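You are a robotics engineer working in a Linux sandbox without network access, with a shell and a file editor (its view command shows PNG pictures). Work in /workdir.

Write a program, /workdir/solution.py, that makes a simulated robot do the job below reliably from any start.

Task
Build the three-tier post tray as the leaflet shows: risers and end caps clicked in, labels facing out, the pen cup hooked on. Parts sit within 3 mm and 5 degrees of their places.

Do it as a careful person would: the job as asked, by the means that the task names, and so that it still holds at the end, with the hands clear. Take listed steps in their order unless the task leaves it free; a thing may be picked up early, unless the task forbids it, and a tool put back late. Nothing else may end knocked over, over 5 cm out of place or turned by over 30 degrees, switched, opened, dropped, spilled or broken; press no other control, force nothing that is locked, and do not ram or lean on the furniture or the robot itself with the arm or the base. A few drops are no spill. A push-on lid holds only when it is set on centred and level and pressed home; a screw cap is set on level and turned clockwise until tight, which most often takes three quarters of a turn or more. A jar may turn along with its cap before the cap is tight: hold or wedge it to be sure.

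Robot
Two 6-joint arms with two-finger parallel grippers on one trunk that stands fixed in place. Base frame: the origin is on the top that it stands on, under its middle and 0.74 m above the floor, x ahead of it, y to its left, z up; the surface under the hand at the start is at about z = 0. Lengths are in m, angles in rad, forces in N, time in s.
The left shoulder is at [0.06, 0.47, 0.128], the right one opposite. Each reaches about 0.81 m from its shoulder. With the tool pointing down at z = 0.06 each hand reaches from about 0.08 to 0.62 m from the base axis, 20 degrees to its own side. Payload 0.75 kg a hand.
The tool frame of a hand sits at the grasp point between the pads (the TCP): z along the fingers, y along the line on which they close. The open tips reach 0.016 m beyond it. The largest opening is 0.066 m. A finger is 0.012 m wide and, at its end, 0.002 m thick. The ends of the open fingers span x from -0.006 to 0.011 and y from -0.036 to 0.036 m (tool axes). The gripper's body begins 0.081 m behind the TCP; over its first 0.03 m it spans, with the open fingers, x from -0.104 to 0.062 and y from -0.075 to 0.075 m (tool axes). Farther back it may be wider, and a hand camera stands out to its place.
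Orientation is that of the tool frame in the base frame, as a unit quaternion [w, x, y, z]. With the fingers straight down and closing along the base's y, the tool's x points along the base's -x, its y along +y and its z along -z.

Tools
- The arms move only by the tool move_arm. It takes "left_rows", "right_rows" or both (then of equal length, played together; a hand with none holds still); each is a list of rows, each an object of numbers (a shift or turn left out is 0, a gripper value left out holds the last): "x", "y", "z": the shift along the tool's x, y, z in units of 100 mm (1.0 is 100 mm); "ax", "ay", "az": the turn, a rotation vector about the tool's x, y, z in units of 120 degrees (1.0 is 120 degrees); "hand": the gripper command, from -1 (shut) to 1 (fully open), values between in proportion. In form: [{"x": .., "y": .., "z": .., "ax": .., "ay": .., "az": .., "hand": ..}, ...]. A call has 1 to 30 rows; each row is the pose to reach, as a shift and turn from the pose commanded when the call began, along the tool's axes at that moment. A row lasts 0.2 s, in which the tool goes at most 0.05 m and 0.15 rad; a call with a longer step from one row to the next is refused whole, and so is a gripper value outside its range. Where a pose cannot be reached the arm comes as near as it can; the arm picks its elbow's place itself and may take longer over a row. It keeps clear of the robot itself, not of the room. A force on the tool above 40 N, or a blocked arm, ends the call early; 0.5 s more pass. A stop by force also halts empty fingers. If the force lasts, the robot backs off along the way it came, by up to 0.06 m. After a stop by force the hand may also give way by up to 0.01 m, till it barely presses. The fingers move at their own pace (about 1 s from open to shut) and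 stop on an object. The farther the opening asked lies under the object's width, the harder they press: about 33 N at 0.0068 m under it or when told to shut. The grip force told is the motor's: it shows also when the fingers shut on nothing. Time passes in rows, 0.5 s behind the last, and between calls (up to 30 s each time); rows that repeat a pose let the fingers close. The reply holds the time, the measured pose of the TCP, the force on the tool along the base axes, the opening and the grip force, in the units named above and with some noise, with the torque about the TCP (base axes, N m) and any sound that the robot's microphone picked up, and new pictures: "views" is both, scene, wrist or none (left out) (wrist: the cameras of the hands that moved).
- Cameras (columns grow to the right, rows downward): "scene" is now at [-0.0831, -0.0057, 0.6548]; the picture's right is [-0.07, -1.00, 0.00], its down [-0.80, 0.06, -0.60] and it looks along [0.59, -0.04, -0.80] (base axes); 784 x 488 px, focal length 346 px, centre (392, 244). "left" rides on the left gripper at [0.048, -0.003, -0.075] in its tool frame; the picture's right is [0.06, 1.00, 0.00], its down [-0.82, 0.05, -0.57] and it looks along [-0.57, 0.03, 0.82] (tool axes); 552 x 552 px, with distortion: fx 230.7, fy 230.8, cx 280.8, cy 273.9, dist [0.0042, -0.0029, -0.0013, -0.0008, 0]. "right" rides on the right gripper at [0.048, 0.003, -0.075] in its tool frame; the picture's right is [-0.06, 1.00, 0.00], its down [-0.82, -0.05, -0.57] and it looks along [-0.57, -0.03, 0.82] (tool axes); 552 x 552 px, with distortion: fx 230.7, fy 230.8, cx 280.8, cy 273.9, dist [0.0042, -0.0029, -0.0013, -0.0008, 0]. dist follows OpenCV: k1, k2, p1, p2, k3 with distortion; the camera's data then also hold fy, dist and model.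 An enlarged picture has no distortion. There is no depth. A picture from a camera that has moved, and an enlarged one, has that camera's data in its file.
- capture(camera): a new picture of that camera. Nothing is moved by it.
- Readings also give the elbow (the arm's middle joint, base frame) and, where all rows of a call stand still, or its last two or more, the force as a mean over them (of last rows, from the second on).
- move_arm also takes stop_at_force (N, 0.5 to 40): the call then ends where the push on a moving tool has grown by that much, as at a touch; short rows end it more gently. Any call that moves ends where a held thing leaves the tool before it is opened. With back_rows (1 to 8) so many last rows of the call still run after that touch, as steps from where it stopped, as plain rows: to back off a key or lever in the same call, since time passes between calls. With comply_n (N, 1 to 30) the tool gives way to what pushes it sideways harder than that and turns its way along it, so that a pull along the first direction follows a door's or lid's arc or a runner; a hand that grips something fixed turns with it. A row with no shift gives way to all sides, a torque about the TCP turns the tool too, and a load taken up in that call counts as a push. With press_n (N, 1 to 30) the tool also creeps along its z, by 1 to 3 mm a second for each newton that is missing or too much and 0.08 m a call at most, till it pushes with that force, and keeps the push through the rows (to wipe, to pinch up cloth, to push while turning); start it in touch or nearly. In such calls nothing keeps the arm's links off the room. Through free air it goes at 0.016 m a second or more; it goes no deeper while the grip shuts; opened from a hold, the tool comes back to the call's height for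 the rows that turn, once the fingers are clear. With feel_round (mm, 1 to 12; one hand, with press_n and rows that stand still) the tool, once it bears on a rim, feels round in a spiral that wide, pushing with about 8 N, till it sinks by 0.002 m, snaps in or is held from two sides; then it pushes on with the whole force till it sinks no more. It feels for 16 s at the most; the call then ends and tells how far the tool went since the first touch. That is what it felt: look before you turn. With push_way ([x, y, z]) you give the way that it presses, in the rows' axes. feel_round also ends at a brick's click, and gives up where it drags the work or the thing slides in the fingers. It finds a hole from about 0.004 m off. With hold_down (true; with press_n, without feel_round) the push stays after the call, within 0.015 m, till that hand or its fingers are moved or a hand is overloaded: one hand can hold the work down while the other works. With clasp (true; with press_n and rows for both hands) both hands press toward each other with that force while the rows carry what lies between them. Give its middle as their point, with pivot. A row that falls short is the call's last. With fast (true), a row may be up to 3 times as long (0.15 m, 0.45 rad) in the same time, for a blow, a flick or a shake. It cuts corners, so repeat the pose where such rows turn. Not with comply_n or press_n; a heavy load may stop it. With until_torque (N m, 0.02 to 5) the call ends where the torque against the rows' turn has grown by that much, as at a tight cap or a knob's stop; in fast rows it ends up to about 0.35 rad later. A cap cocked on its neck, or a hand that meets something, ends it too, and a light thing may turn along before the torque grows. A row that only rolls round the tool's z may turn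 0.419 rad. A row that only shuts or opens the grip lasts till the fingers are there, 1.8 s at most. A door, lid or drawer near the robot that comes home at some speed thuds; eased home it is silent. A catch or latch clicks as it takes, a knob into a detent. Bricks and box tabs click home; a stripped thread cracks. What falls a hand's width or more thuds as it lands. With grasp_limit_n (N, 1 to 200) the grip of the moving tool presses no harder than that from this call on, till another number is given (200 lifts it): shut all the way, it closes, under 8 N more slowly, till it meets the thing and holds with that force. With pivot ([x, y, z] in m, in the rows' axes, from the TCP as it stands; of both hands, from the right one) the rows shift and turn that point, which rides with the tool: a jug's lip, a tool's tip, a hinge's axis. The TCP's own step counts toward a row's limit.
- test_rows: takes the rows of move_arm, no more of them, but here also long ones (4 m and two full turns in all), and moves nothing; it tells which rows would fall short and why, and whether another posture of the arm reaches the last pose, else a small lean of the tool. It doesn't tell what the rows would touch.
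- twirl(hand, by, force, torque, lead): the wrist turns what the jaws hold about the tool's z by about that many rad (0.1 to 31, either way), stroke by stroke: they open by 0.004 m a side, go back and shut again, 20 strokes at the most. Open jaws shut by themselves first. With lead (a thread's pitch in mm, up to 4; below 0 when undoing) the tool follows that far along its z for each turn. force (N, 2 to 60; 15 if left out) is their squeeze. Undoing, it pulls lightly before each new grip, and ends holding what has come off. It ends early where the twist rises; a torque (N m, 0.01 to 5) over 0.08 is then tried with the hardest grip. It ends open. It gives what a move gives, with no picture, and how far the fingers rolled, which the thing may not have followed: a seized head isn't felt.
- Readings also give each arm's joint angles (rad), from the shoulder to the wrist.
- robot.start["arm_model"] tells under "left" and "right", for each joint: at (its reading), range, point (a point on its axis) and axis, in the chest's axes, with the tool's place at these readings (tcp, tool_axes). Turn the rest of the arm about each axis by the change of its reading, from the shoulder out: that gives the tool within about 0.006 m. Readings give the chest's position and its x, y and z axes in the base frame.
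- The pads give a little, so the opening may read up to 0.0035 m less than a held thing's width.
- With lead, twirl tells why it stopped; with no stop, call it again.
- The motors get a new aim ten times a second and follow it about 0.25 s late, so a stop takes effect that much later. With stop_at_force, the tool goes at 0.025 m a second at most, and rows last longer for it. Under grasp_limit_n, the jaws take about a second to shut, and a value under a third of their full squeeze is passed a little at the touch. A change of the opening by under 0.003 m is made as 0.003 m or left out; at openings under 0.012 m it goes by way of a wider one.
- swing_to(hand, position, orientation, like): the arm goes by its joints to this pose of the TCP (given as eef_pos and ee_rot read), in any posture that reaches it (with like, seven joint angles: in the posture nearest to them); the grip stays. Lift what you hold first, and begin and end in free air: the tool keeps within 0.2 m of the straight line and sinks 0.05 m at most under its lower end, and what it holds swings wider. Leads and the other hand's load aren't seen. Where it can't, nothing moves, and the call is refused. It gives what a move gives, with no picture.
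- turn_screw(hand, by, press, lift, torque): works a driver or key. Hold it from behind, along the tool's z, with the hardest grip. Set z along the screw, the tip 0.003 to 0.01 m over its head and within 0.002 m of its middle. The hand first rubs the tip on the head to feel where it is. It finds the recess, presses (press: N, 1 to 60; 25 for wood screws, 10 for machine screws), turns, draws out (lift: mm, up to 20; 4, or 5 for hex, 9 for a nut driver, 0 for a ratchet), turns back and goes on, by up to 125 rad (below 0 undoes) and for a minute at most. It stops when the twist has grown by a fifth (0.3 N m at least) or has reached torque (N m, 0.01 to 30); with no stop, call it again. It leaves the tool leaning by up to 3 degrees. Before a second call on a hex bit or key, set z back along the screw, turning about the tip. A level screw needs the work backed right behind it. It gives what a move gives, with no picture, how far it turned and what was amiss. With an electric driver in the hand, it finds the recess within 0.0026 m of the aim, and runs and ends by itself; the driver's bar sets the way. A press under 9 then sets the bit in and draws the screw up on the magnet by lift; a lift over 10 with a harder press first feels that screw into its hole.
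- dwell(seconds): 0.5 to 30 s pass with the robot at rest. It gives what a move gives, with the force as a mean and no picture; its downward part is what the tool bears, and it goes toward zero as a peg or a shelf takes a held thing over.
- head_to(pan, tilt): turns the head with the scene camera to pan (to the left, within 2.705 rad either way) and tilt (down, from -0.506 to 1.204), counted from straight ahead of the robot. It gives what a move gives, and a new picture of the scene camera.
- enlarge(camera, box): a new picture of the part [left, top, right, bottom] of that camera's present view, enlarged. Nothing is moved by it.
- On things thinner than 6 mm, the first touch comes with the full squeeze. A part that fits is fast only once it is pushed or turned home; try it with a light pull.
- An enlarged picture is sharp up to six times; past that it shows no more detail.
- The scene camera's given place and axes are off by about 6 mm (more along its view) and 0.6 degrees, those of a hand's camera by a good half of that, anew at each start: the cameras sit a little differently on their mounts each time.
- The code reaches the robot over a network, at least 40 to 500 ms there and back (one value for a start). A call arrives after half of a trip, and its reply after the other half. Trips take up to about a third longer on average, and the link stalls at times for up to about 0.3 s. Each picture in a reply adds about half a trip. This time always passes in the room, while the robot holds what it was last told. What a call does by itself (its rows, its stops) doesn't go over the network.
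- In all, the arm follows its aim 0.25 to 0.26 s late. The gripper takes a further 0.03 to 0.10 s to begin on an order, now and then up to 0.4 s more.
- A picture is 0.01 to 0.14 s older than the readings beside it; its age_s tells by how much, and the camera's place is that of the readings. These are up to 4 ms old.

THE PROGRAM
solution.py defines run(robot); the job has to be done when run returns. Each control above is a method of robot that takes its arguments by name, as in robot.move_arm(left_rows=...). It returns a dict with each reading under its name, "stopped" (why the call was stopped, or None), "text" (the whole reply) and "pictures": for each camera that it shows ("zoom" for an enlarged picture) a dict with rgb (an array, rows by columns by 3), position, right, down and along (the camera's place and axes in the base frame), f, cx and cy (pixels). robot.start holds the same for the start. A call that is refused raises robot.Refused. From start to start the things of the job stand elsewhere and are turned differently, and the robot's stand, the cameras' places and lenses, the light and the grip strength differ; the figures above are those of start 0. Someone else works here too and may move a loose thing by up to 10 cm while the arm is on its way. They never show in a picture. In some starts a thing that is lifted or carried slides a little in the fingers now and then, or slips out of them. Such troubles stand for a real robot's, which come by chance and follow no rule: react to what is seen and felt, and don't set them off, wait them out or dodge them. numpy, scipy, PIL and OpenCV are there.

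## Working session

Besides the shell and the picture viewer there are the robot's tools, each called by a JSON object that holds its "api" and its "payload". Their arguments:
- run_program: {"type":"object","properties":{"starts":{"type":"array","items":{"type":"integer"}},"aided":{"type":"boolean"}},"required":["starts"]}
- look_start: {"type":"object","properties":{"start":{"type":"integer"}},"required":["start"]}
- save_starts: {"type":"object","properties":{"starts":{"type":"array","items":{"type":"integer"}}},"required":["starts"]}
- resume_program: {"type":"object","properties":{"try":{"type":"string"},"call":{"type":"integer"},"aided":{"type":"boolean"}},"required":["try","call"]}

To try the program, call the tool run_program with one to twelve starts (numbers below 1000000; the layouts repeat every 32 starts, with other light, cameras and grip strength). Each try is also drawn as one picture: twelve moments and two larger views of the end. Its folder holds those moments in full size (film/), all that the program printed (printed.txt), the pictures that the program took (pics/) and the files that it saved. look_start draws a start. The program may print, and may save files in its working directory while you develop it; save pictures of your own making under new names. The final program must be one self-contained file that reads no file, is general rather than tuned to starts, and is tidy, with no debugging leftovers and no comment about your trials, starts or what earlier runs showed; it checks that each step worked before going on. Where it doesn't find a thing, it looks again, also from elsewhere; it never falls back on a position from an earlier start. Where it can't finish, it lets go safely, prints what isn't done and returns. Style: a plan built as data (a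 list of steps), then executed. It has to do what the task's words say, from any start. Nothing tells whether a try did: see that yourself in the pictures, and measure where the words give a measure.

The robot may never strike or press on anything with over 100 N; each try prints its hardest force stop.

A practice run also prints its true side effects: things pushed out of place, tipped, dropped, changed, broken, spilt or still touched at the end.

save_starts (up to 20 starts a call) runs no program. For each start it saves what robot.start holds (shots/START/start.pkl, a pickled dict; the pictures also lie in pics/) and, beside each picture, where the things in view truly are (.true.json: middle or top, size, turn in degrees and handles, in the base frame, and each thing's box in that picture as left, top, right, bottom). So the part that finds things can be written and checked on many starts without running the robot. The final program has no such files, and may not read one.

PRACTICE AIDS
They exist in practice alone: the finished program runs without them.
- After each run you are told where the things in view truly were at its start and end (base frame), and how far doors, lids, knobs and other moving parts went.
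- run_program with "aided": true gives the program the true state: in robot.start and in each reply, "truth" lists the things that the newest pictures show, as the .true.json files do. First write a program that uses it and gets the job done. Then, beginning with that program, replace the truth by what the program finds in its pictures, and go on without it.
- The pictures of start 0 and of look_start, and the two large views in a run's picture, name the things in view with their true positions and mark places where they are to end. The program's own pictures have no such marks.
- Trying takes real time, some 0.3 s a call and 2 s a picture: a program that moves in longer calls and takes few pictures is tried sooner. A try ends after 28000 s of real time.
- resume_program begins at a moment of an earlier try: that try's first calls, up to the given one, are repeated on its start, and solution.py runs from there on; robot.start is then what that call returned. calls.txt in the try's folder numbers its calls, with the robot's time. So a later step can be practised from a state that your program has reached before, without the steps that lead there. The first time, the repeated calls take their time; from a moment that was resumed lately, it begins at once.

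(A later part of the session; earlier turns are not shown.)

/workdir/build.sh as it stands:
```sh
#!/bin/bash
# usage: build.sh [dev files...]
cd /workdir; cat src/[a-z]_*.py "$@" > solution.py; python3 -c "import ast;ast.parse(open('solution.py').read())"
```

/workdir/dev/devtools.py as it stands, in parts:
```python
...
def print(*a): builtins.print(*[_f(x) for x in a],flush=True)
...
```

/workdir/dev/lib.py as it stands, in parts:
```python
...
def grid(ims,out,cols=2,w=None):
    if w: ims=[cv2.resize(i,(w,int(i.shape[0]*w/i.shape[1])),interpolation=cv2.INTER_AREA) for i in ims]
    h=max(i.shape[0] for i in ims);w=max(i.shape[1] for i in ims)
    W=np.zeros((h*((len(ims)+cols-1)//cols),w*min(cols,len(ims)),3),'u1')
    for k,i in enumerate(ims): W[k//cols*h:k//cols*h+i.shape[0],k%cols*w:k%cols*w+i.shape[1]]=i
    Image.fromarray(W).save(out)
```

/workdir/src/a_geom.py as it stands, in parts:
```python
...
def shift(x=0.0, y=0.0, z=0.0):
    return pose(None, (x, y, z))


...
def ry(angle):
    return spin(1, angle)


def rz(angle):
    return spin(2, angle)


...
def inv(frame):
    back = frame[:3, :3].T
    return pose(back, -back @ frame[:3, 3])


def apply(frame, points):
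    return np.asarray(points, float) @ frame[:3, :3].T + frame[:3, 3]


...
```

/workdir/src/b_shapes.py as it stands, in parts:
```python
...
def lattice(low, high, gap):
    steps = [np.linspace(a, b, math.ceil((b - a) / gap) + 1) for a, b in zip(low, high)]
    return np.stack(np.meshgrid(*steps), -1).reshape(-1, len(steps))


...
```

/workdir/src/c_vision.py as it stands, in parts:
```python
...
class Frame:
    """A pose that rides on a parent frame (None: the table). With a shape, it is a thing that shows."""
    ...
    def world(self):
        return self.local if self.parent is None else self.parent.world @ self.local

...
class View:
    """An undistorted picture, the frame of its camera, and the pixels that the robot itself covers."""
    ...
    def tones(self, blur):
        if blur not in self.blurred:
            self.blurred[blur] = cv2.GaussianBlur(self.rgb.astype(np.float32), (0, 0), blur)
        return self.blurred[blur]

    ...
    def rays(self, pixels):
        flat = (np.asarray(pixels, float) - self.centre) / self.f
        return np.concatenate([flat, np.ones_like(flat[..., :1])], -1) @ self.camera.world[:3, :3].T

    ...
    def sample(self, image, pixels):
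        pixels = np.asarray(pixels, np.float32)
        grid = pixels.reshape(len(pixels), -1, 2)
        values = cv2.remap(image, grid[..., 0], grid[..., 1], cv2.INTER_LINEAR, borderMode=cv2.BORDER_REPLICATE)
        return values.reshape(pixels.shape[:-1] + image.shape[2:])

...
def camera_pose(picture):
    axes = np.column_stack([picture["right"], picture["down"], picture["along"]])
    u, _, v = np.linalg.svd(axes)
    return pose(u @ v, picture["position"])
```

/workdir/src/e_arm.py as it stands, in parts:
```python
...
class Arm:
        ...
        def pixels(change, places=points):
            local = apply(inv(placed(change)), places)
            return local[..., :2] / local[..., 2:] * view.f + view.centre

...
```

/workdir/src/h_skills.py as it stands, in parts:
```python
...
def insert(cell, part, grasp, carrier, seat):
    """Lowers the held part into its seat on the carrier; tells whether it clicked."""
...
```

{"api": "run_program", "payload": {"starts": [12,14,15,16,18,19,24,27,1,2,3,9], "aided": true}}

```text
start 12: the program ran to its end; ended at 14 s after 20 calls; force stops 0; side effects: none; picture: runs/014_start12/film.png
truly, at the start (base frame, m): black bottom tray middle [0.287, 0.048, 0.018], turned -91.0 degrees; blue middle tray middle [0.37, 0.362, 0.016], turned -93.0 degrees; orange top tray middle [0.457, -0.297, 0.016], turned 167.0 degrees; green label middle [0.11, -0.089, 0.014], turned -31.0 degrees; yellow label middle [0.087, -0.35, 0.014], turned -157.0 degrees; red label middle [0.462, -0.057, 0.014], turned -61.0 degrees; white divider middle [0.208, -0.25, 0.027], turned 0.0 degrees; white divider middle [0.239, -0.25, 0.027], turned 0.0 degrees; grey pen cup middle [0.423, 0.131, 0.035], turned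 -151.0 degrees; silver riser middle [0.233, 0.473, 0.044], turned -90.0 degrees; silver riser middle [0.233, 0.428, 0.044], turned -90.0 degrees; silver riser middle [0.233, 0.383, 0.044], turned -90.0 degrees; silver riser middle [0.233, 0.338, 0.044], turned -90.0 degrees; silver riser middle [0.233, 0.293, 0.044], turned -90.0 degrees; silver riser middle [0.233, 0.248, 0.044], turned -90.0 degrees; silver riser middle [0.185, 0.473, 0.044], turned -90.0 degrees
truly, at the end (base frame, m): black bottom tray middle [0.287, 0.048, 0.018], turned -91.0 degrees; blue middle tray middle [0.37, 0.362, 0.016], turned -93.0 degrees; orange top tray middle [0.457, -0.297, 0.016], turned 167.0 degrees; green label middle [0.11, -0.089, 0.014], turned -31.0 degrees; yellow label middle [0.087, -0.35, 0.014], turned -157.0 degrees; red label middle [0.462, -0.057, 0.014], turned -61.0 degrees; white divider middle [0.208, -0.25, 0.027], turned 0.0 degrees; white divider middle [0.239, -0.25, 0.027], turned 0.0 degrees; grey pen cup middle [0.423, 0.131, 0.035], turned -151.0 degrees; silver riser middle [0.233, 0.473, 0.044], turned -90.0 degrees; silver riser middle [0.233, 0.428, 0.044], turned -90.0 degrees; silver riser middle [0.233, 0.383, 0.044], turned -90.0 degrees; silver riser middle [0.233, 0.338, 0.044], turned -90.0 degrees; silver riser middle [0.233, 0.293, 0.044], turned -90.0 degrees; silver riser middle [0.233, 0.248, 0.044], turned -90.0 degrees; silver riser middle [0.185, 0.473, 0.044], turned -90.0 degrees

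start 14: the program ran to its end; ended at 12 s after 20 calls; force stops 0; side effects: none; picture: runs/014_start14/film.png
truly, at the start (base frame, m): black bottom tray middle [0.285, -0.042, 0.018], turned -90.0 degrees; blue middle tray middle [0.416, 0.256, 0.016], turned -89.0 degrees; orange top tray middle [0.488, -0.382, 0.016], turned 73.0 degrees; green label middle [0.165, -0.186, 0.014], turned -101.0 degrees; yellow label middle [0.176, -0.366, 0.004], turned 36.0 degrees; red label middle [0.18, -0.306, 0.014], turned 100.0 degrees; white divider middle [0.258, -0.35, 0.027], turned 0.0 degrees; white divider middle [0.289, -0.35, 0.027], turned 0.0 degrees; grey pen cup middle [0.495, -0.159, 0.035], turned 158.0 degrees; silver riser middle [0.283, 0.373, 0.044], turned -90.0 degrees; silver riser middle [0.283, 0.328, 0.044], turned -90.0 degrees; silver riser middle [0.283, 0.283, 0.044], turned -90.0 degrees; silver riser middle [0.283, 0.238, 0.044], turned -90.0 degrees; silver riser middle [0.283, 0.193, 0.044], turned -90.0 degrees; silver riser middle [0.283, 0.148, 0.044], turned -90.0 degrees; silver riser middle [0.235, 0.373, 0.044], turned -90.0 degrees
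truly, at the end (base frame, m): black bottom tray middle [0.285, -0.042, 0.018], turned -90.0 degrees; blue middle tray middle [0.416, 0.256, 0.016], turned -89.0 degrees; orange top tray middle [0.488, -0.382, 0.016], turned 73.0 degrees; green label middle [0.165, -0.186, 0.014], turned -101.0 degrees; yellow label middle [0.176, -0.366, 0.004], turned 36.0 degrees; red label middle [0.18, -0.306, 0.014], turned 100.0 degrees; white divider middle [0.258, -0.35, 0.027], turned 0.0 degrees; white divider middle [0.289, -0.35, 0.027], turned 0.0 degrees; grey pen cup middle [0.495, -0.159, 0.035], turned 158.0 degrees; silver riser middle [0.283, 0.373, 0.044], turned -90.0 degrees; silver riser middle [0.283, 0.328, 0.044], turned -90.0 degrees; silver riser middle [0.283, 0.283, 0.044], turned -90.0 degrees; silver riser middle [0.283, 0.238, 0.044], turned -90.0 degrees; silver riser middle [0.283, 0.193, 0.044], turned -90.0 degrees; silver riser middle [0.283, 0.148, 0.044], turned -90.0 degrees; silver riser middle [0.235, 0.373, 0.044], turned -90.0 degrees

start 15: the program ran to its end; ended at 22 s after 20 calls; force stops 0; side effects: none; picture: runs/014_start15/film.png
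truly, at the start (base frame, m): black bottom tray middle [0.293, 0.006, 0.018], turned -98.0 degrees; blue middle tray middle [0.399, 0.316, 0.016], turned -88.0 degrees; orange top tray middle [0.558, -0.174, 0.016], turned -166.0 degrees; green label middle [0.182, -0.351, 0.014], turned 149.0 degrees; yellow label middle [0.162, -0.191, 0.014], turned 75.0 degrees; red label middle [0.189, -0.175, 0.004], turned 71.0 degrees; white divider middle [0.258, -0.3, 0.027], turned 0.0 degrees; white divider middle [0.289, -0.3, 0.027], turned 0.0 degrees; grey pen cup middle [0.453, 0.026, 0.035], turned -83.0 degrees; silver riser middle [0.283, 0.423, 0.044], turned -90.0 degrees; silver riser middle [0.283, 0.378, 0.044], turned -90.0 degrees; silver riser middle [0.283, 0.333, 0.044], turned -90.0 degrees; silver riser middle [0.283, 0.288, 0.044], turned -90.0 degrees; silver riser middle [0.283, 0.243, 0.044], turned -90.0 degrees; silver riser middle [0.283, 0.198, 0.044], turned -90.0 degrees; silver riser middle [0.235, 0.423, 0.044], turned -90.0 degrees
truly, at the end (base frame, m): black bottom tray middle [0.293, 0.006, 0.018], turned -98.0 degrees; blue middle tray middle [0.399, 0.316, 0.016], turned -88.0 degrees; orange top tray middle [0.558, -0.174, 0.016], turned -166.0 degrees; green label middle [0.182, -0.351, 0.014], turned 149.0 degrees; yellow label middle [0.162, -0.191, 0.014], turned 75.0 degrees; red label middle [0.189, -0.175, 0.004], turned 71.0 degrees; white divider middle [0.258, -0.3, 0.027], turned 0.0 degrees; white divider middle [0.289, -0.3, 0.027], turned 0.0 degrees; grey pen cup middle [0.453, 0.026, 0.035], turned -83.0 degrees; silver riser middle [0.283, 0.423, 0.044], turned -90.0 degrees; silver riser middle [0.283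, 0.378, 0.044], turned -90.0 degrees; silver riser middle [0.283, 0.333, 0.044], turned -90.0 degrees; silver riser middle [0.283, 0.288, 0.044], turned -90.0 degrees; silver riser middle [0.283, 0.243, 0.044], turned -90.0 degrees; silver riser middle [0.283, 0.198, 0.044], turned -90.0 degrees; silver riser middle [0.235, 0.423, 0.044], turned -90.0 degrees

start 16: the program ran to its end; ended at 18 s after 20 calls; force stops 0; side effects: none; picture: runs/014_start16/film.png
truly, at the start (base frame, m): black bottom tray middle [0.358, -0.053, 0.018], turned -84.0 degrees; blue middle tray middle [0.407, 0.302, 0.016], turned -92.0 degrees; orange top tray middle [0.414, -0.35, 0.016], turned -91.0 degrees; green label middle [0.292, -0.47, 0.019], turned 116.0 degrees; yellow label middle [0.197, -0.435, 0.014], turned -94.0 degrees; red label middle [0.177, -0.223, 0.014], turned 140.0 degrees; white divider middle [0.258, -0.35, 0.027], turned 0.0 degrees; white divider middle [0.289, -0.35, 0.027], turned 0.0 degrees; grey pen cup middle [0.498, -0.111, 0.035], turned 95.0 degrees; silver riser middle [0.283, 0.373, 0.044], turned -90.0 degrees; silver riser middle [0.283, 0.328, 0.044], turned -90.0 degrees; silver riser middle [0.283, 0.283, 0.044], turned -90.0 degrees; silver riser middle [0.283, 0.238, 0.044], turned -90.0 degrees; silver riser middle [0.283, 0.193, 0.044], turned -90.0 degrees; silver riser middle [0.283, 0.148, 0.044], turned -90.0 degrees; silver riser middle [0.235, 0.373, 0.044], turned -90.0 degrees
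truly, at the end (base frame, m): black bottom tray middle [0.358, -0.053, 0.018], turned -84.0 degrees; blue middle tray middle [0.407, 0.302, 0.016], turned -92.0 degrees; orange top tray middle [0.414, -0.35, 0.016], turned -91.0 degrees; green label middle [0.292, -0.47, 0.019], turned 116.0 degrees; yellow label middle [0.197, -0.435, 0.014], turned -94.0 degrees; red label middle [0.177, -0.223, 0.014], turned 140.0 degrees; white divider middle [0.258, -0.35, 0.027], turned 0.0 degrees; white divider middle [0.289, -0.35, 0.027], turned 0.0 degrees; grey pen cup middle [0.498, -0.111, 0.035], turned 95.0 degrees; silver riser middle [0.283, 0.373, 0.044], turned -90.0 degrees; silver riser middle [0.283, 0.328, 0.044], turned -90.0 degrees; silver riser middle [0.283, 0.283, 0.044], turned -90.0 degrees; silver riser middle [0.283, 0.238, 0.044], turned -90.0 degrees; silver riser middle [0.283, 0.193, 0.044], turned -90.0 degrees; silver riser middle [0.283, 0.148, 0.044], turned -90.0 degrees; silver riser middle [0.235, 0.373, 0.044], turned -90.0 degrees

start 18: the program ran to its end; ended at 16 s after 20 calls; force stops 0; side effects: none; picture: runs/014_start18/film.png
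truly, at the start (base frame, m): black bottom tray middle [0.217, -0.022, 0.018], turned -176.0 degrees; blue middle tray middle [0.416, 0.297, 0.016], turned -89.0 degrees; orange top tray middle [0.545, -0.321, 0.016], turned 90.0 degrees; green label middle [0.154, -0.285, 0.014], turned 158.0 degrees; yellow label middle [0.524, -0.141, 0.014], turned -176.0 degrees; red label middle [0.206, -0.179, 0.018], turned -142.0 degrees; white divider middle [0.258, -0.3, 0.027], turned 0.0 degrees; white divider middle [0.289, -0.3, 0.027], turned 0.0 degrees; grey pen cup middle [0.452, 0.052, 0.035], turned -123.0 degrees; silver riser middle [0.283, 0.423, 0.044], turned -90.0 degrees; silver riser middle [0.283, 0.378, 0.044], turned -90.0 degrees; silver riser middle [0.283, 0.333, 0.044], turned -90.0 degrees; silver riser middle [0.283, 0.288, 0.044], turned -90.0 degrees; silver riser middle [0.283, 0.243, 0.044], turned -90.0 degrees; silver riser middle [0.283, 0.198, 0.044], turned -90.0 degrees; silver riser middle [0.235, 0.423, 0.044], turned -90.0 degrees
truly, at the end (base frame, m): black bottom tray middle [0.217, -0.022, 0.018], turned -176.0 degrees; blue middle tray middle [0.416, 0.297, 0.016], turned -89.0 degrees; orange top tray middle [0.545, -0.321, 0.016], turned 90.0 degrees; green label middle [0.154, -0.285, 0.014], turned 158.0 degrees; yellow label middle [0.524, -0.141, 0.014], turned -176.0 degrees; red label middle [0.206, -0.179, 0.018], turned -142.0 degrees; white divider middle [0.258, -0.3, 0.027], turned 0.0 degrees; white divider middle [0.289, -0.3, 0.027], turned 0.0 degrees; grey pen cup middle [0.452, 0.052, 0.035], turned -123.0 degrees; silver riser middle [0.283, 0.423, 0.044], turned -90.0 degrees; silver riser middle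 [0.283, 0.378, 0.044], turned -90.0 degrees; silver riser middle [0.283, 0.333, 0.044], turned -90.0 degrees; silver riser middle [0.283, 0.288, 0.044], turned -90.0 degrees; silver riser middle [0.283, 0.243, 0.044], turned -90.0 degrees; silver riser middle [0.283, 0.198, 0.044], turned -90.0 degrees; silver riser middle [0.235, 0.423, 0.044], turned -90.0 degrees

start 19: the program ran to its end; ended at 15 s after 20 calls; force stops 0; side effects: none; picture: runs/014_start19/film.png
truly, at the start (base frame, m): black bottom tray middle [0.279, 0.061, 0.018], turned -6.0 degrees; blue middle tray middle [0.406, 0.337, 0.016], turned -84.0 degrees; orange top tray middle [0.514, -0.247, 0.016], turned 16.0 degrees; green label middle [0.196, -0.131, 0.014], turned -96.0 degrees; yellow label middle [0.221, -0.453, 0.004], turned 4.0 degrees; red label middle [0.194, -0.277, 0.014], turned 71.0 degrees; white divider middle [0.258, -0.3, 0.027], turned 0.0 degrees; white divider middle [0.289, -0.3, 0.027], turned 0.0 degrees; grey pen cup middle [0.494, -0.087, 0.035], turned 165.0 degrees; silver riser middle [0.283, 0.423, 0.044], turned -90.0 degrees; silver riser middle [0.283, 0.378, 0.044], turned -90.0 degrees; silver riser middle [0.283, 0.333, 0.044], turned -90.0 degrees; silver riser middle [0.283, 0.288, 0.044], turned -90.0 degrees; silver riser middle [0.283, 0.243, 0.044], turned -90.0 degrees; silver riser middle [0.283, 0.198, 0.044], turned -90.0 degrees; silver riser middle [0.235, 0.423, 0.044], turned -90.0 degrees
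truly, at the end (base frame, m): black bottom tray middle [0.279, 0.061, 0.018], turned -6.0 degrees; blue middle tray middle [0.406, 0.337, 0.016], turned -84.0 degrees; orange top tray middle [0.514, -0.247, 0.016], turned 16.0 degrees; green label middle [0.196, -0.131, 0.014], turned -96.0 degrees; yellow label middle [0.221, -0.453, 0.004], turned 4.0 degrees; red label middle [0.194, -0.277, 0.014], turned 71.0 degrees; white divider middle [0.258, -0.3, 0.027], turned 0.0 degrees; white divider middle [0.289, -0.3, 0.027], turned 0.0 degrees; grey pen cup middle [0.494, -0.087, 0.035], turned 165.0 degrees; silver riser middle [0.283, 0.423, 0.044], turned -90.0 degrees; silver riser middle [0.283, 0.378, 0.044], turned -90.0 degrees; silver riser middle [0.283, 0.333, 0.044], turned -90.0 degrees; silver riser middle [0.283, 0.288, 0.044], turned -90.0 degrees; silver riser middle [0.283, 0.243, 0.044], turned -90.0 degrees; silver riser middle [0.283, 0.198, 0.044], turned -90.0 degrees; silver riser middle [0.235, 0.423, 0.044], turned -90.0 degrees

start 24: the program ran to its end; ended at 10 s after 20 calls; force stops 0; side effects: none; picture: runs/014_start24/film.png
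truly, at the start (base frame, m): black bottom tray middle [0.302, -0.034, 0.018], turned -93.0 degrees; blue middle tray middle [0.416, 0.264, 0.016], turned -93.0 degrees; orange top tray middle [0.476, -0.424, 0.016], turned 140.0 degrees; green label middle [0.253, -0.226, 0.019], turned -98.0 degrees; yellow label middle [0.172, -0.081, 0.014], turned 94.0 degrees; red label middle [0.292, -0.189, 0.004], turned -129.0 degrees; white divider middle [0.258, -0.35, 0.027], turned 0.0 degrees; white divider middle [0.289, -0.35, 0.027], turned 0.0 degrees; grey pen cup middle [0.46, -0.108, 0.035], turned 159.0 degrees; silver riser middle [0.283, 0.373, 0.044], turned -90.0 degrees; silver riser middle [0.283, 0.328, 0.044], turned -90.0 degrees; silver riser middle [0.283, 0.283, 0.044], turned -90.0 degrees; silver riser middle [0.283, 0.238, 0.044], turned -90.0 degrees; silver riser middle [0.283, 0.193, 0.044], turned -90.0 degrees; silver riser middle [0.283, 0.148, 0.044], turned -90.0 degrees; silver riser middle [0.235, 0.373, 0.044], turned -90.0 degrees
truly, at the end (base frame, m): black bottom tray middle [0.302, -0.034, 0.018], turned -93.0 degrees; blue middle tray middle [0.416, 0.264, 0.016], turned -93.0 degrees; orange top tray middle [0.476, -0.424, 0.016], turned 140.0 degrees; green label middle [0.253, -0.226, 0.019], turned -98.0 degrees; yellow label middle [0.172, -0.081, 0.014], turned 94.0 degrees; red label middle [0.292, -0.189, 0.004], turned -129.0 degrees; white divider middle [0.258, -0.35, 0.027], turned 0.0 degrees; white divider middle [0.289, -0.35, 0.027], turned 0.0 degrees; grey pen cup middle [0.46, -0.108, 0.035], turned 159.0 degrees; silver riser middle [0.283, 0.373, 0.044], turned -90.0 degrees; silver riser middle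 [0.283, 0.328, 0.044], turned -90.0 degrees; silver riser middle [0.283, 0.283, 0.044], turned -90.0 degrees; silver riser middle [0.283, 0.238, 0.044], turned -90.0 degrees; silver riser middle [0.283, 0.193, 0.044], turned -90.0 degrees; silver riser middle [0.283, 0.148, 0.044], turned -90.0 degrees; silver riser middle [0.235, 0.373, 0.044], turned -90.0 degrees

start 27: the program ran to its end; ended at 13 s after 20 calls; force stops 0; side effects: none; picture: runs/014_start27/film.png
truly, at the start (base frame, m): black bottom tray middle [0.284, 0.042, 0.018], turned -80.0 degrees; blue middle tray middle [0.414, 0.401, 0.016], turned -91.0 degrees; orange top tray middle [0.536, -0.224, 0.016], turned 10.0 degrees; green label middle [0.31, -0.156, 0.014], turned -92.0 degrees; yellow label middle [0.227, -0.392, 0.014], turned 9.0 degrees; red label middle [0.174, -0.326, 0.014], turned -13.0 degrees; white divider middle [0.258, -0.25, 0.027], turned 0.0 degrees; white divider middle [0.289, -0.25, 0.027], turned 0.0 degrees; grey pen cup middle [0.456, -0.007, 0.035], turned 80.0 degrees; silver riser middle [0.283, 0.473, 0.044], turned -90.0 degrees; silver riser middle [0.283, 0.428, 0.044], turned -90.0 degrees; silver riser middle [0.283, 0.383, 0.044], turned -90.0 degrees; silver riser middle [0.283, 0.338, 0.044], turned -90.0 degrees; silver riser middle [0.283, 0.293, 0.044], turned -90.0 degrees; silver riser middle [0.283, 0.248, 0.044], turned -90.0 degrees; silver riser middle [0.235, 0.473, 0.044], turned -90.0 degrees
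truly, at the end (base frame, m): black bottom tray middle [0.284, 0.042, 0.018], turned -80.0 degrees; blue middle tray middle [0.414, 0.401, 0.016], turned -91.0 degrees; orange top tray middle [0.536, -0.224, 0.016], turned 10.0 degrees; green label middle [0.31, -0.156, 0.014], turned -92.0 degrees; yellow label middle [0.227, -0.392, 0.014], turned 9.0 degrees; red label middle [0.174, -0.326, 0.014], turned -13.0 degrees; white divider middle [0.258, -0.25, 0.027], turned 0.0 degrees; white divider middle [0.289, -0.25, 0.027], turned 0.0 degrees; grey pen cup middle [0.456, -0.007, 0.035], turned 80.0 degrees; silver riser middle [0.283, 0.473, 0.044], turned -90.0 degrees; silver riser middle [0.283, 0.428, 0.044], turned -90.0 degrees; silver riser middle [0.283, 0.383, 0.044], turned -90.0 degrees; silver riser middle [0.283, 0.338, 0.044], turned -90.0 degrees; silver riser middle [0.283, 0.293, 0.044], turned -90.0 degrees; silver riser middle [0.283, 0.248, 0.044], turned -90.0 degrees; silver riser middle [0.235, 0.473, 0.044], turned -90.0 degrees

start 1: the program ran to its end; ended at 13 s after 20 calls; force stops 0; side effects: none; picture: runs/014_start1/film.png
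truly, at the start (base frame, m): black bottom tray middle [0.309, 0.105, 0.018], turned -90.0 degrees; blue middle tray middle [0.416, 0.435, 0.016], turned -90.0 degrees; orange top tray middle [0.515, -0.288, 0.016], turned 103.0 degrees; green label middle [0.152, -0.278, 0.014], turned -117.0 degrees; yellow label middle [0.509, -0.087, 0.014], turned 165.0 degrees; red label middle [0.184, -0.043, 0.014], turned 110.0 degrees; white divider middle [0.258, -0.2, 0.027], turned 0.0 degrees; white divider middle [0.289, -0.2, 0.027], turned 0.0 degrees; grey pen cup middle [0.437, 0.124, 0.035], turned -85.0 degrees; silver riser middle [0.283, 0.523, 0.044], turned -90.0 degrees; silver riser middle [0.283, 0.478, 0.044], turned -90.0 degrees; silver riser middle [0.283, 0.433, 0.044], turned -90.0 degrees; silver riser middle [0.283, 0.388, 0.044], turned -90.0 degrees; silver riser middle [0.283, 0.343, 0.044], turned -90.0 degrees; silver riser middle [0.283, 0.298, 0.044], turned -90.0 degrees; silver riser middle [0.235, 0.523, 0.044], turned -90.0 degrees
truly, at the end (base frame, m): black bottom tray middle [0.309, 0.105, 0.018], turned -90.0 degrees; blue middle tray middle [0.416, 0.435, 0.016], turned -90.0 degrees; orange top tray middle [0.515, -0.288, 0.016], turned 103.0 degrees; green label middle [0.152, -0.278, 0.014], turned -117.0 degrees; yellow label middle [0.509, -0.087, 0.014], turned 165.0 degrees; red label middle [0.184, -0.043, 0.014], turned 110.0 degrees; white divider middle [0.258, -0.2, 0.027], turned 0.0 degrees; white divider middle [0.289, -0.2, 0.027], turned 0.0 degrees; grey pen cup middle [0.437, 0.124, 0.035], turned -85.0 degrees; silver riser middle [0.283, 0.523, 0.044], turned -90.0 degrees; silver riser middle [0.283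, 0.478, 0.044], turned -90.0 degrees; silver riser middle [0.283, 0.433, 0.044], turned -90.0 degrees; silver riser middle [0.283, 0.388, 0.044], turned -90.0 degrees; silver riser middle [0.283, 0.343, 0.044], turned -90.0 degrees; silver riser middle [0.283, 0.298, 0.044], turned -90.0 degrees; silver riser middle [0.235, 0.523, 0.044], turned -90.0 degrees

start 2: the program ran to its end; ended at 12 s after 20 calls; force stops 0; side effects: none; picture: runs/014_start2/film.png
truly, at the start (base frame, m): black bottom tray middle [0.281, -0.029, 0.018], turned -35.0 degrees; blue middle tray middle [0.409, 0.274, 0.016], turned -88.0 degrees; orange top tray middle [0.567, -0.374, 0.016], turned 166.0 degrees; green label middle [0.136, -0.314, 0.014], turned 8.0 degrees; yellow label middle [0.334, -0.229, 0.014], turned -108.0 degrees; red label middle [0.381, -0.217, 0.014], turned -118.0 degrees; white divider middle [0.258, -0.35, 0.027], turned 0.0 degrees; white divider middle [0.289, -0.35, 0.027], turned 0.0 degrees; grey pen cup middle [0.484, -0.148, 0.035], turned -4.0 degrees; silver riser middle [0.283, 0.373, 0.044], turned -90.0 degrees; silver riser middle [0.283, 0.328, 0.044], turned -90.0 degrees; silver riser middle [0.283, 0.283, 0.044], turned -90.0 degrees; silver riser middle [0.283, 0.238, 0.044], turned -90.0 degrees; silver riser middle [0.283, 0.193, 0.044], turned -90.0 degrees; silver riser middle [0.283, 0.148, 0.044], turned -90.0 degrees; silver riser middle [0.235, 0.373, 0.044], turned -90.0 degrees
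truly, at the end (base frame, m): black bottom tray middle [0.281, -0.029, 0.018], turned -35.0 degrees; blue middle tray middle [0.409, 0.274, 0.016], turned -88.0 degrees; orange top tray middle [0.567, -0.374, 0.016], turned 166.0 degrees; green label middle [0.136, -0.314, 0.014], turned 8.0 degrees; yellow label middle [0.334, -0.229, 0.014], turned -108.0 degrees; red label middle [0.381, -0.217, 0.014], turned -118.0 degrees; white divider middle [0.258, -0.35, 0.027], turned 0.0 degrees; white divider middle [0.289, -0.35, 0.027], turned 0.0 degrees; grey pen cup middle [0.484, -0.148, 0.035], turned -4.0 degrees; silver riser middle [0.283, 0.373, 0.044], turned -90.0 degrees; silver riser middle [0.283, 0.328, 0.044], turned -90.0 degrees; silver riser middle [0.283, 0.283, 0.044], turned -90.0 degrees; silver riser middle [0.283, 0.238, 0.044], turned -90.0 degrees; silver riser middle [0.283, 0.193, 0.044], turned -90.0 degrees; silver riser middle [0.283, 0.148, 0.044], turned -90.0 degrees; silver riser middle [0.235, 0.373, 0.044], turned -90.0 degrees

start 3: the program ran to its end; ended at 10 s after 20 calls; force stops 0; side effects: none; picture: runs/014_start3/film.png
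truly, at the start (base frame, m): black bottom tray middle [0.29, -0.05, 0.018], turned -91.0 degrees; blue middle tray middle [0.422, 0.267, 0.016], turned -88.0 degrees; orange top tray middle [0.511, -0.348, 0.016], turned 24.0 degrees; green label middle [0.17, -0.374, 0.014], turned 140.0 degrees; yellow label middle [0.154, -0.131, 0.014], turned 52.0 degrees; red label middle [0.182, -0.51, 0.014], turned 40.0 degrees; white divider middle [0.258, -0.35, 0.027], turned 0.0 degrees; white divider middle [0.289, -0.35, 0.027], turned 0.0 degrees; grey pen cup middle [0.471, -0.087, 0.035], turned -82.0 degrees; silver riser middle [0.283, 0.373, 0.044], turned -90.0 degrees; silver riser middle [0.283, 0.328, 0.044], turned -90.0 degrees; silver riser middle [0.283, 0.283, 0.044], turned -90.0 degrees; silver riser middle [0.283, 0.238, 0.044], turned -90.0 degrees; silver riser middle [0.283, 0.193, 0.044], turned -90.0 degrees; silver riser middle [0.283, 0.148, 0.044], turned -90.0 degrees; silver riser middle [0.235, 0.373, 0.044], turned -90.0 degrees
truly, at the end (base frame, m): black bottom tray middle [0.29, -0.05, 0.018], turned -91.0 degrees; blue middle tray middle [0.422, 0.267, 0.016], turned -88.0 degrees; orange top tray middle [0.511, -0.348, 0.016], turned 24.0 degrees; green label middle [0.17, -0.374, 0.014], turned 140.0 degrees; yellow label middle [0.154, -0.131, 0.014], turned 52.0 degrees; red label middle [0.182, -0.51, 0.014], turned 40.0 degrees; white divider middle [0.258, -0.35, 0.027], turned 0.0 degrees; white divider middle [0.289, -0.35, 0.027], turned 0.0 degrees; grey pen cup middle [0.471, -0.087, 0.035], turned -82.0 degrees; silver riser middle [0.283, 0.373, 0.044], turned -90.0 degrees; silver riser middle [0.283, 0.328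, 0.044], turned -90.0 degrees; silver riser middle [0.283, 0.283, 0.044], turned -90.0 degrees; silver riser middle [0.283, 0.238, 0.044], turned -90.0 degrees; silver riser middle [0.283, 0.193, 0.044], turned -90.0 degrees; silver riser middle [0.283, 0.148, 0.044], turned -90.0 degrees; silver riser middle [0.235, 0.373, 0.044], turned -90.0 degrees

start 9: the program ran to its end; ended at 22 s after 20 calls; force stops 0; side effects: none; picture: runs/014_start9/film.png
truly, at the start (base frame, m): black bottom tray middle [0.32, 0.061, 0.018], turned -89.0 degrees; blue middle tray middle [0.41, 0.398, 0.016], turned -81.0 degrees; orange top tray middle [0.519, -0.292, 0.016], turned 131.0 degrees; green label middle [0.156, -0.368, 0.014], turned -167.0 degrees; yellow label middle [0.161, -0.229, 0.014], turned -97.0 degrees; red label middle [0.187, 0.05, 0.014], turned 32.0 degrees; white divider middle [0.258, -0.25, 0.027], turned 0.0 degrees; white divider middle [0.289, -0.25, 0.027], turned 0.0 degrees; grey pen cup middle [0.46, 0.093, 0.035], turned 26.0 degrees; silver riser middle [0.283, 0.473, 0.044], turned -90.0 degrees; silver riser middle [0.283, 0.428, 0.044], turned -90.0 degrees; silver riser middle [0.283, 0.383, 0.044], turned -90.0 degrees; silver riser middle [0.283, 0.338, 0.044], turned -90.0 degrees; silver riser middle [0.283, 0.293, 0.044], turned -90.0 degrees; silver riser middle [0.283, 0.248, 0.044], turned -90.0 degrees; silver riser middle [0.235, 0.473, 0.044], turned -90.0 degrees
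truly, at the end (base frame, m): black bottom tray middle [0.32, 0.061, 0.018], turned -89.0 degrees; blue middle tray middle [0.41, 0.398, 0.016], turned -81.0 degrees; orange top tray middle [0.519, -0.292, 0.016], turned 131.0 degrees; green label middle [0.156, -0.368, 0.014], turned -167.0 degrees; yellow label middle [0.161, -0.229, 0.014], turned -97.0 degrees; red label middle [0.187, 0.05, 0.014], turned 32.0 degrees; white divider middle [0.258, -0.25, 0.027], turned 0.0 degrees; white divider middle [0.289, -0.25, 0.027], turned 0.0 degrees; grey pen cup middle [0.46, 0.093, 0.035], turned 26.0 degrees; silver riser middle [0.283, 0.473, 0.044], turned -90.0 degrees; silver riser middle [0.283, 0.428, 0.044], turned -90.0 degrees; silver riser middle [0.283, 0.383, 0.044], turned -90.0 degrees; silver riser middle [0.283, 0.338, 0.044], turned -90.0 degrees; silver riser middle [0.283, 0.293, 0.044], turned -90.0 degrees; silver riser middle [0.283, 0.248, 0.044], turned -90.0 degrees; silver riser middle [0.235, 0.473, 0.044], turned -90.0 degrees
```

```bash
cd /workdir; cat > dev/sv.py <<'EOF'
import pickle,sys,numpy as np,cv2
sys.path.insert(0,'/workdir/dev')
from lib import grid
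S={n:pickle.load(open(f'/workdir/runs/014_start{n}/survey.pkl','rb')) for n in (12,14,15,16,18,19,24,27,1,2,3,9)}
def truth(n):
    T=S[n]['reply']['truth'];return T['things'] if isinstance(T,dict) else T
if __name__=='__main__':
    ims=[]
    for n,k in ((12,2),(16,3),(18,2),(27,2),(14,9),(15,10),(19,9),(24,10),(18,10)):
        ims.append(S[n]['zooms'][k][1]['rgb'])
    grid(ims,'/workdir/pics/m0.png',3,520)
    grid([S[n]['zooms'][4][1]['rgb'] for n in (12,14,1,9)]+[S[n]['reply']['pictures']['scene']['rgb'] for n in (1,9)],'/workdir/pics/m1.png',2,784)
EOF
python3 dev/sv.py
```

```text
(no output)
```

View /workdir/pics/m0.png

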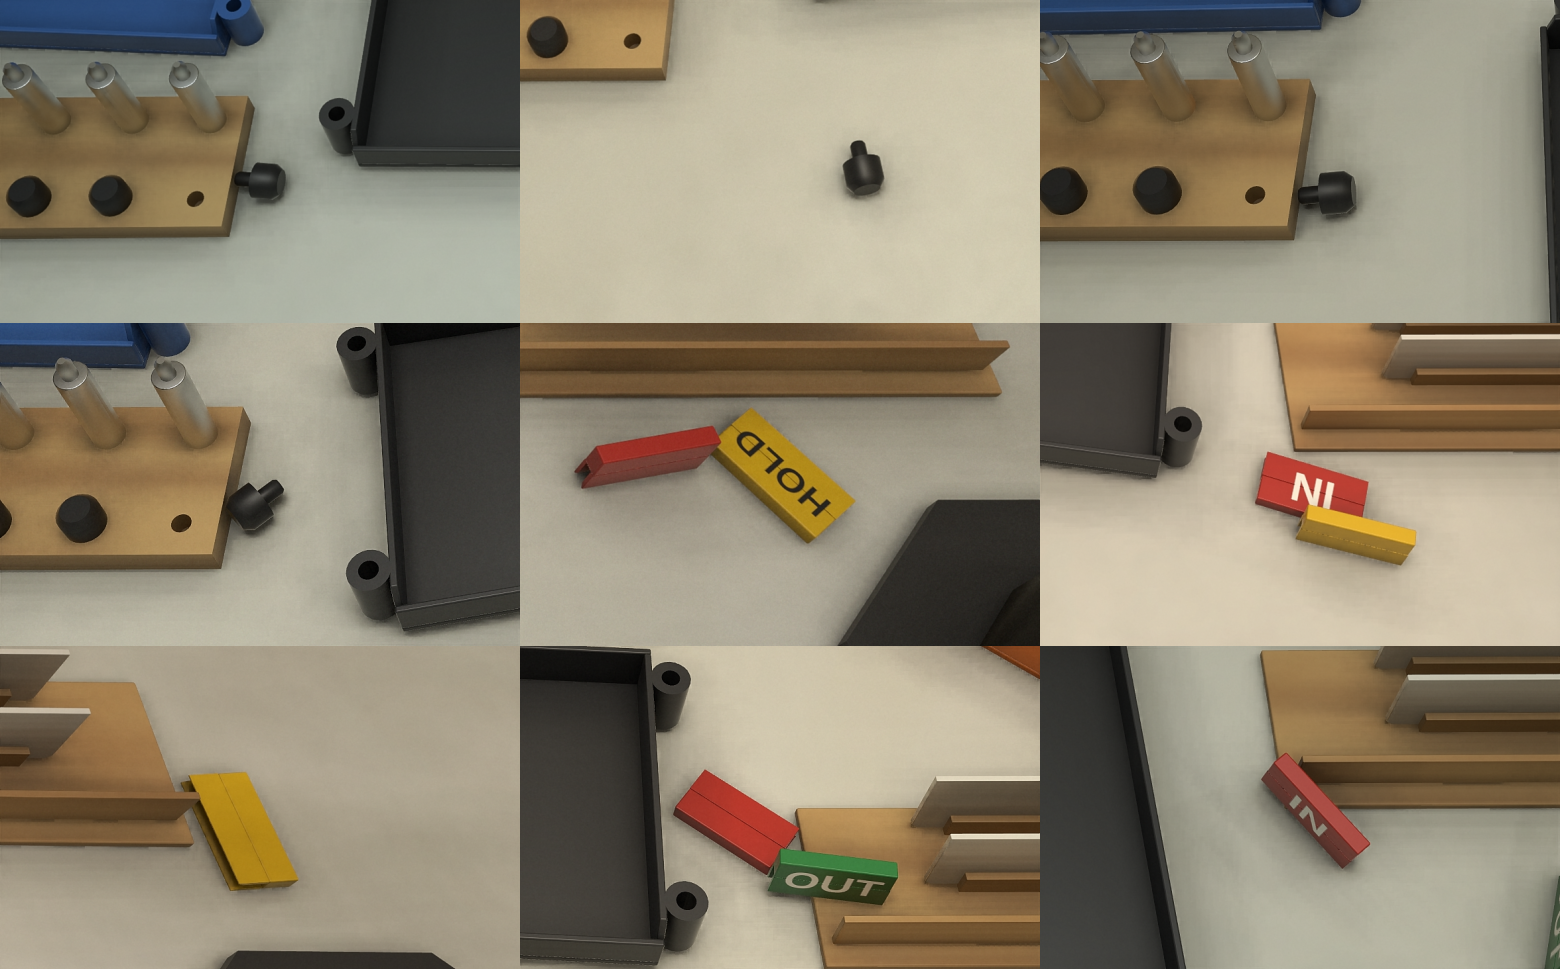

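View /workdir/pics/m1.png

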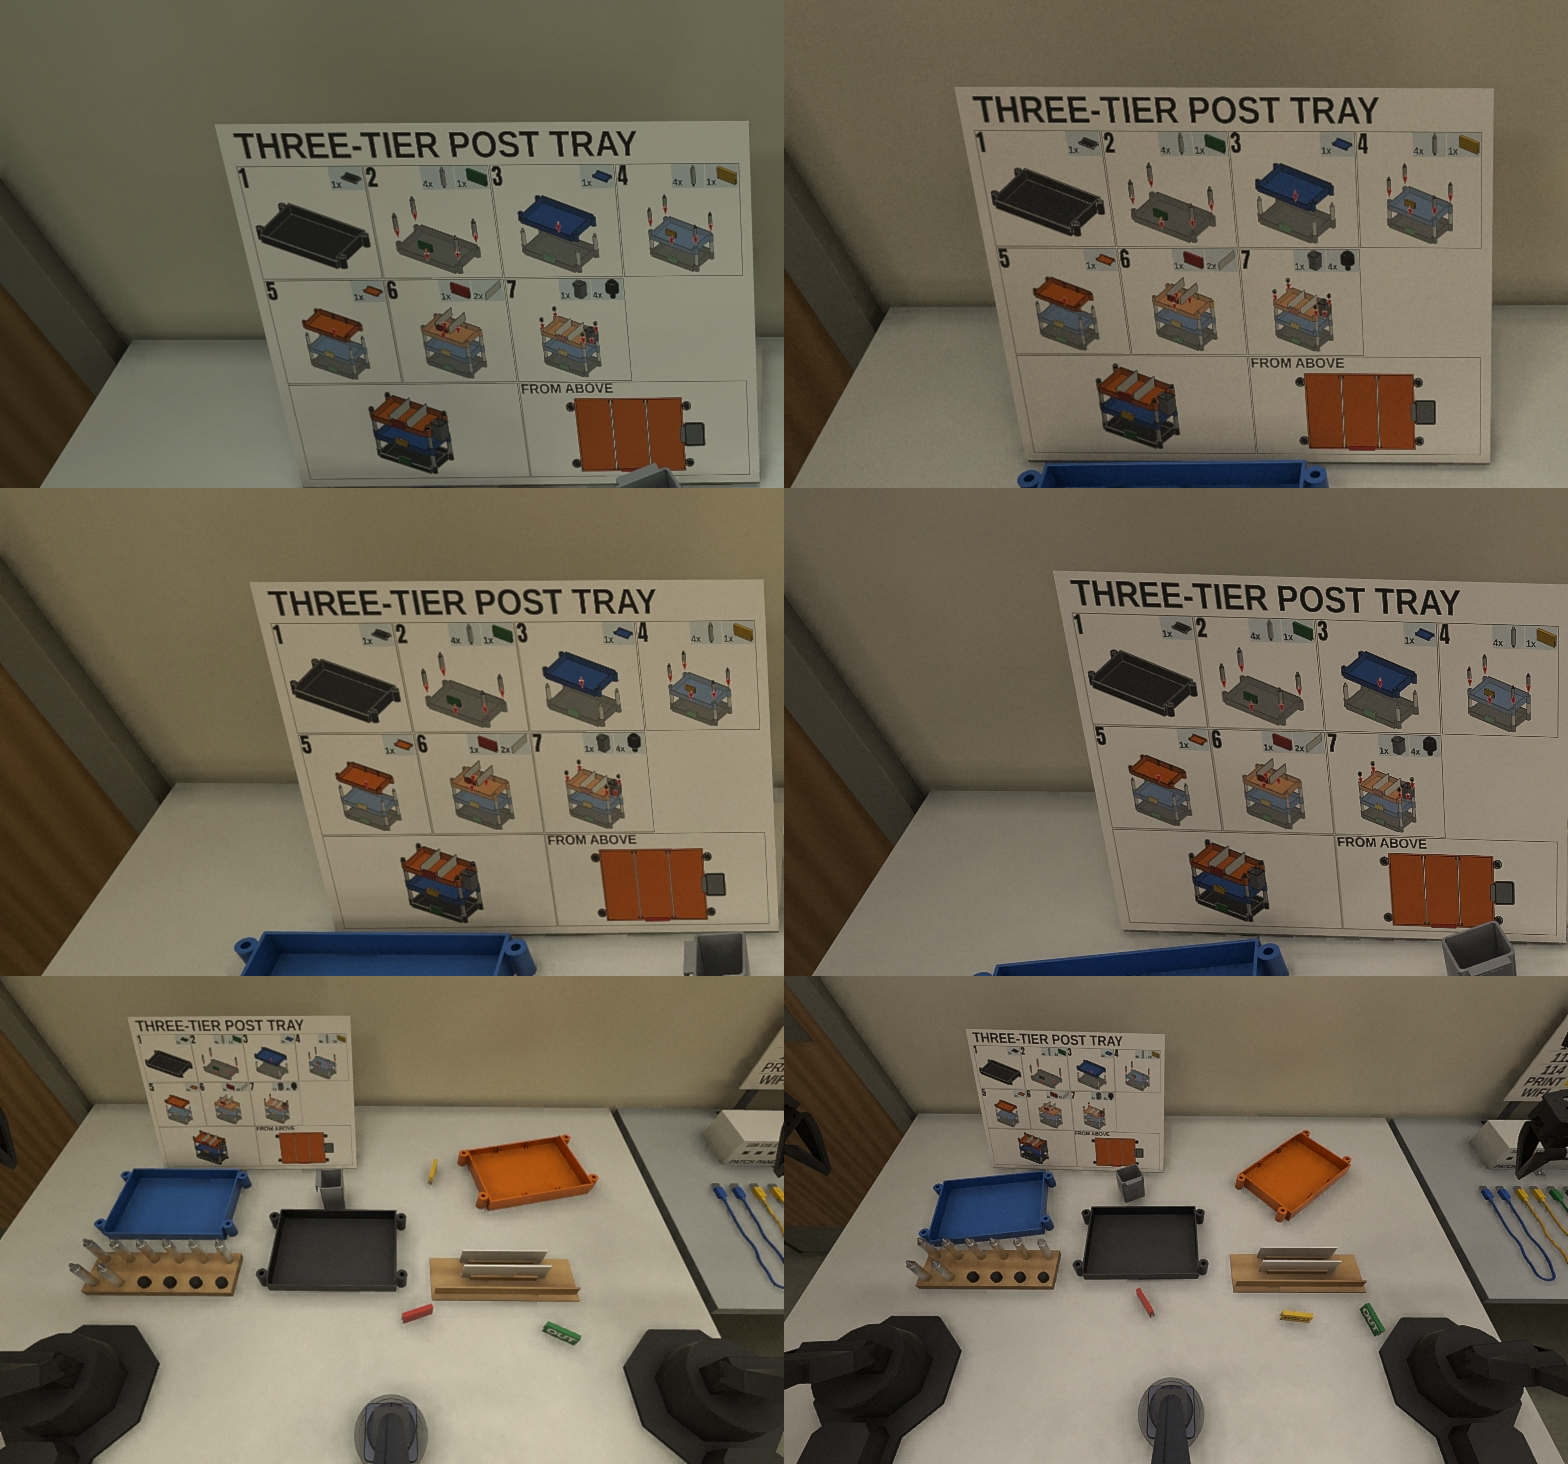

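```bash
cd /workdir; ./build.sh dev/devtools.py dev/x4.py; cat > dev/t9.py <<'EOF'
import sys;sys.path.insert(0,'dev')
from jt import *
from sv import S,truth
np.set_printoptions(precision=3,suppress=True,linewidth=200)
def V(p): return View(p,Frame('c',camera_pose(p)))
# leaflet corners clicked in the zooms
C={12:[(215,123),(749,120),(760,483),(304,486)],14:[(171,86),(710,88),(706,463),(246,461)],1:[(249,94),(764,91),(779,443),(336,441)],9:[(269,81),None,None,(337,441)]}
for n,c in C.items():
    v=V(S[n]['zooms'][4][1]);ok=[i for i,k in enumerate(c) if k]
    if len(ok)<4: continue
    def model(x):
        T=shift(x[0],x[1],0)@rz(x[2])@ry(x[3]);return apply(T,[(0,x[4]/2,x[5]),(0,-x[4]/2,x[5]),(0,-x[4]/2,0),(0,x[4]/2,0)])
    r=least_squares(lambda x:(v.pixels(model(x))[0]-np.array(c)).ravel(),[.52,.3,0,.2,.4,.3]);print(n,r.x,r.cost)
    T=shift(r.x[0],r.x[1],0)@rz(r.x[2])@ry(r.x[3])
    rgb=v.rgb.astype(float);m=((rgb[...,0]>1.9*rgb[...,1])&(rgb[...,1]>1.3*rgb[...,2])).astype('u1');m=cv2.morphologyEx(m,cv2.MORPH_CLOSE,np.ones((7,7),'u1'))
    k,lab,st,ce=cv2.connectedComponentsWithStats(m);i=1+st[1:,4].argmax();ys,xs=np.nonzero(lab==i)
    eye=apply(inv(T),v.camera.world[:3,3]);d=v.rays(np.column_stack([xs,ys]))@T[:3,:3];P=eye+d*(-eye[0]/d[:,:1]);print('  patch',P.min(0),P.max(0),np.median(rgb[lab==i],0))
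for n in S:
    p=S[n]['reply']['pictures']['scene'];v=V(p);rgb=v.rgb.astype(float)
    # far edge of table along y=-0.05, right edge along x=.35, left edge along x=0.3
    xs=np.arange(.6,.9,.002);g=v.sample(v.tones(.7),v.pixels(np.column_stack([xs,0*xs-.02,0*xs]))[0][:,None])[:,0].mean(1)
    ys=np.arange(-.9,-.5,.002);h=v.sample(v.tones(.7),v.pixels(np.column_stack([0*ys+.3,ys,0*ys]))[0][:,None])[:,0].mean(1)
    yl=np.arange(.58,.95,.002);l=v.sample(v.tones(.7),v.pixels(np.column_stack([0*yl+.3,yl,0*yl]))[0][:,None])[:,0].mean(1)
    print(n,'far %.3f right %.3f left %.3f'%(xs[np.argmin(np.diff(g))],ys[np.argmax(np.diff(h))],yl[np.argmin(np.diff(l))]),[t['centre'] for t in truth(n) if 'divider' in t['name']][0],p['f'])
    tab=np.median(v.sample(v.tones(.7),v.pixels(lattice((.05,-.3,0),(.15,.3,0),.02))[0][:,None])[:,0],0);print('   table',tab)
EOF
python3 dev/t9.py
```

```text
12 [0.487 0.258 0.008 0.519 0.423 0.304] 0.08048307119728083
  patch [ 0.    -0.142  0.013] [ 0.    -0.048  0.08 ] [105.  52.  21.]
14 [ 0.53   0.197 -0.006  0.507  0.422  0.305] 0.02454398149816878
  patch [ 0.    -0.142  0.013] [ 0.    -0.047  0.081] [109.  52.  20.]
1 [0.529 0.294 0.002 0.516 0.429 0.302] 3.6349456039188706
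  patch [ 0.    -0.146  0.01 ] [ 0.    -0.05   0.078] [120.  56.  21.]
12 far 0.692 right -0.598 left 0.714 [0.208, -0.25, 0.027] 303.2
   table [179.737 185.621 171.67 ]
14 far 0.752 right -0.708 left 0.614 [0.258, -0.35, 0.027] 387.9
   table [179.407 173.767 155.32 ]
15 far 0.632 right -0.658 left 0.638 [0.258, -0.3, 0.027] 328.2
   table [212.723 200.203 176.091]
16 far 0.838 right -0.694 left 0.594 [0.258, -0.35, 0.027] 331.0
   table [200.331 193.037 168.833]
18 far 0.744 right -0.664 left 0.642 [0.258, -0.3, 0.027] 375.0
   table [192.641 191.23  172.145]
19 far 0.738 right -0.638 left 0.674 [0.258, -0.3, 0.027] 384.5
   table [189.706 179.73  159.428]
24 far 0.734 right -0.666 left 0.632 [0.258, -0.35, 0.027] 383.6
   table [210.002 200.587 174.021]
27 far 0.736 right -0.594 left 0.708 [0.258, -0.25, 0.027] 377.0
   table [187.789 184.529 165.909]
1 far 0.744 right -0.552 left 0.712 [0.258, -0.2, 0.027] 397.0
   table [191.877 184.797 162.263]
2 far 0.896 right -0.700 left 0.622 [0.258, -0.35, 0.027] 301.2
   table [224.848 212.364 188.634]
3 far 0.858 right -0.698 left 0.604 [0.258, -0.35, 0.027] 350.3
   table [202.466 198.36  175.695]
9 far 0.742 right -0.586 left 0.724 [0.258, -0.25, 0.027] 360.8
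   table [174.259 165.6   151.023]
```

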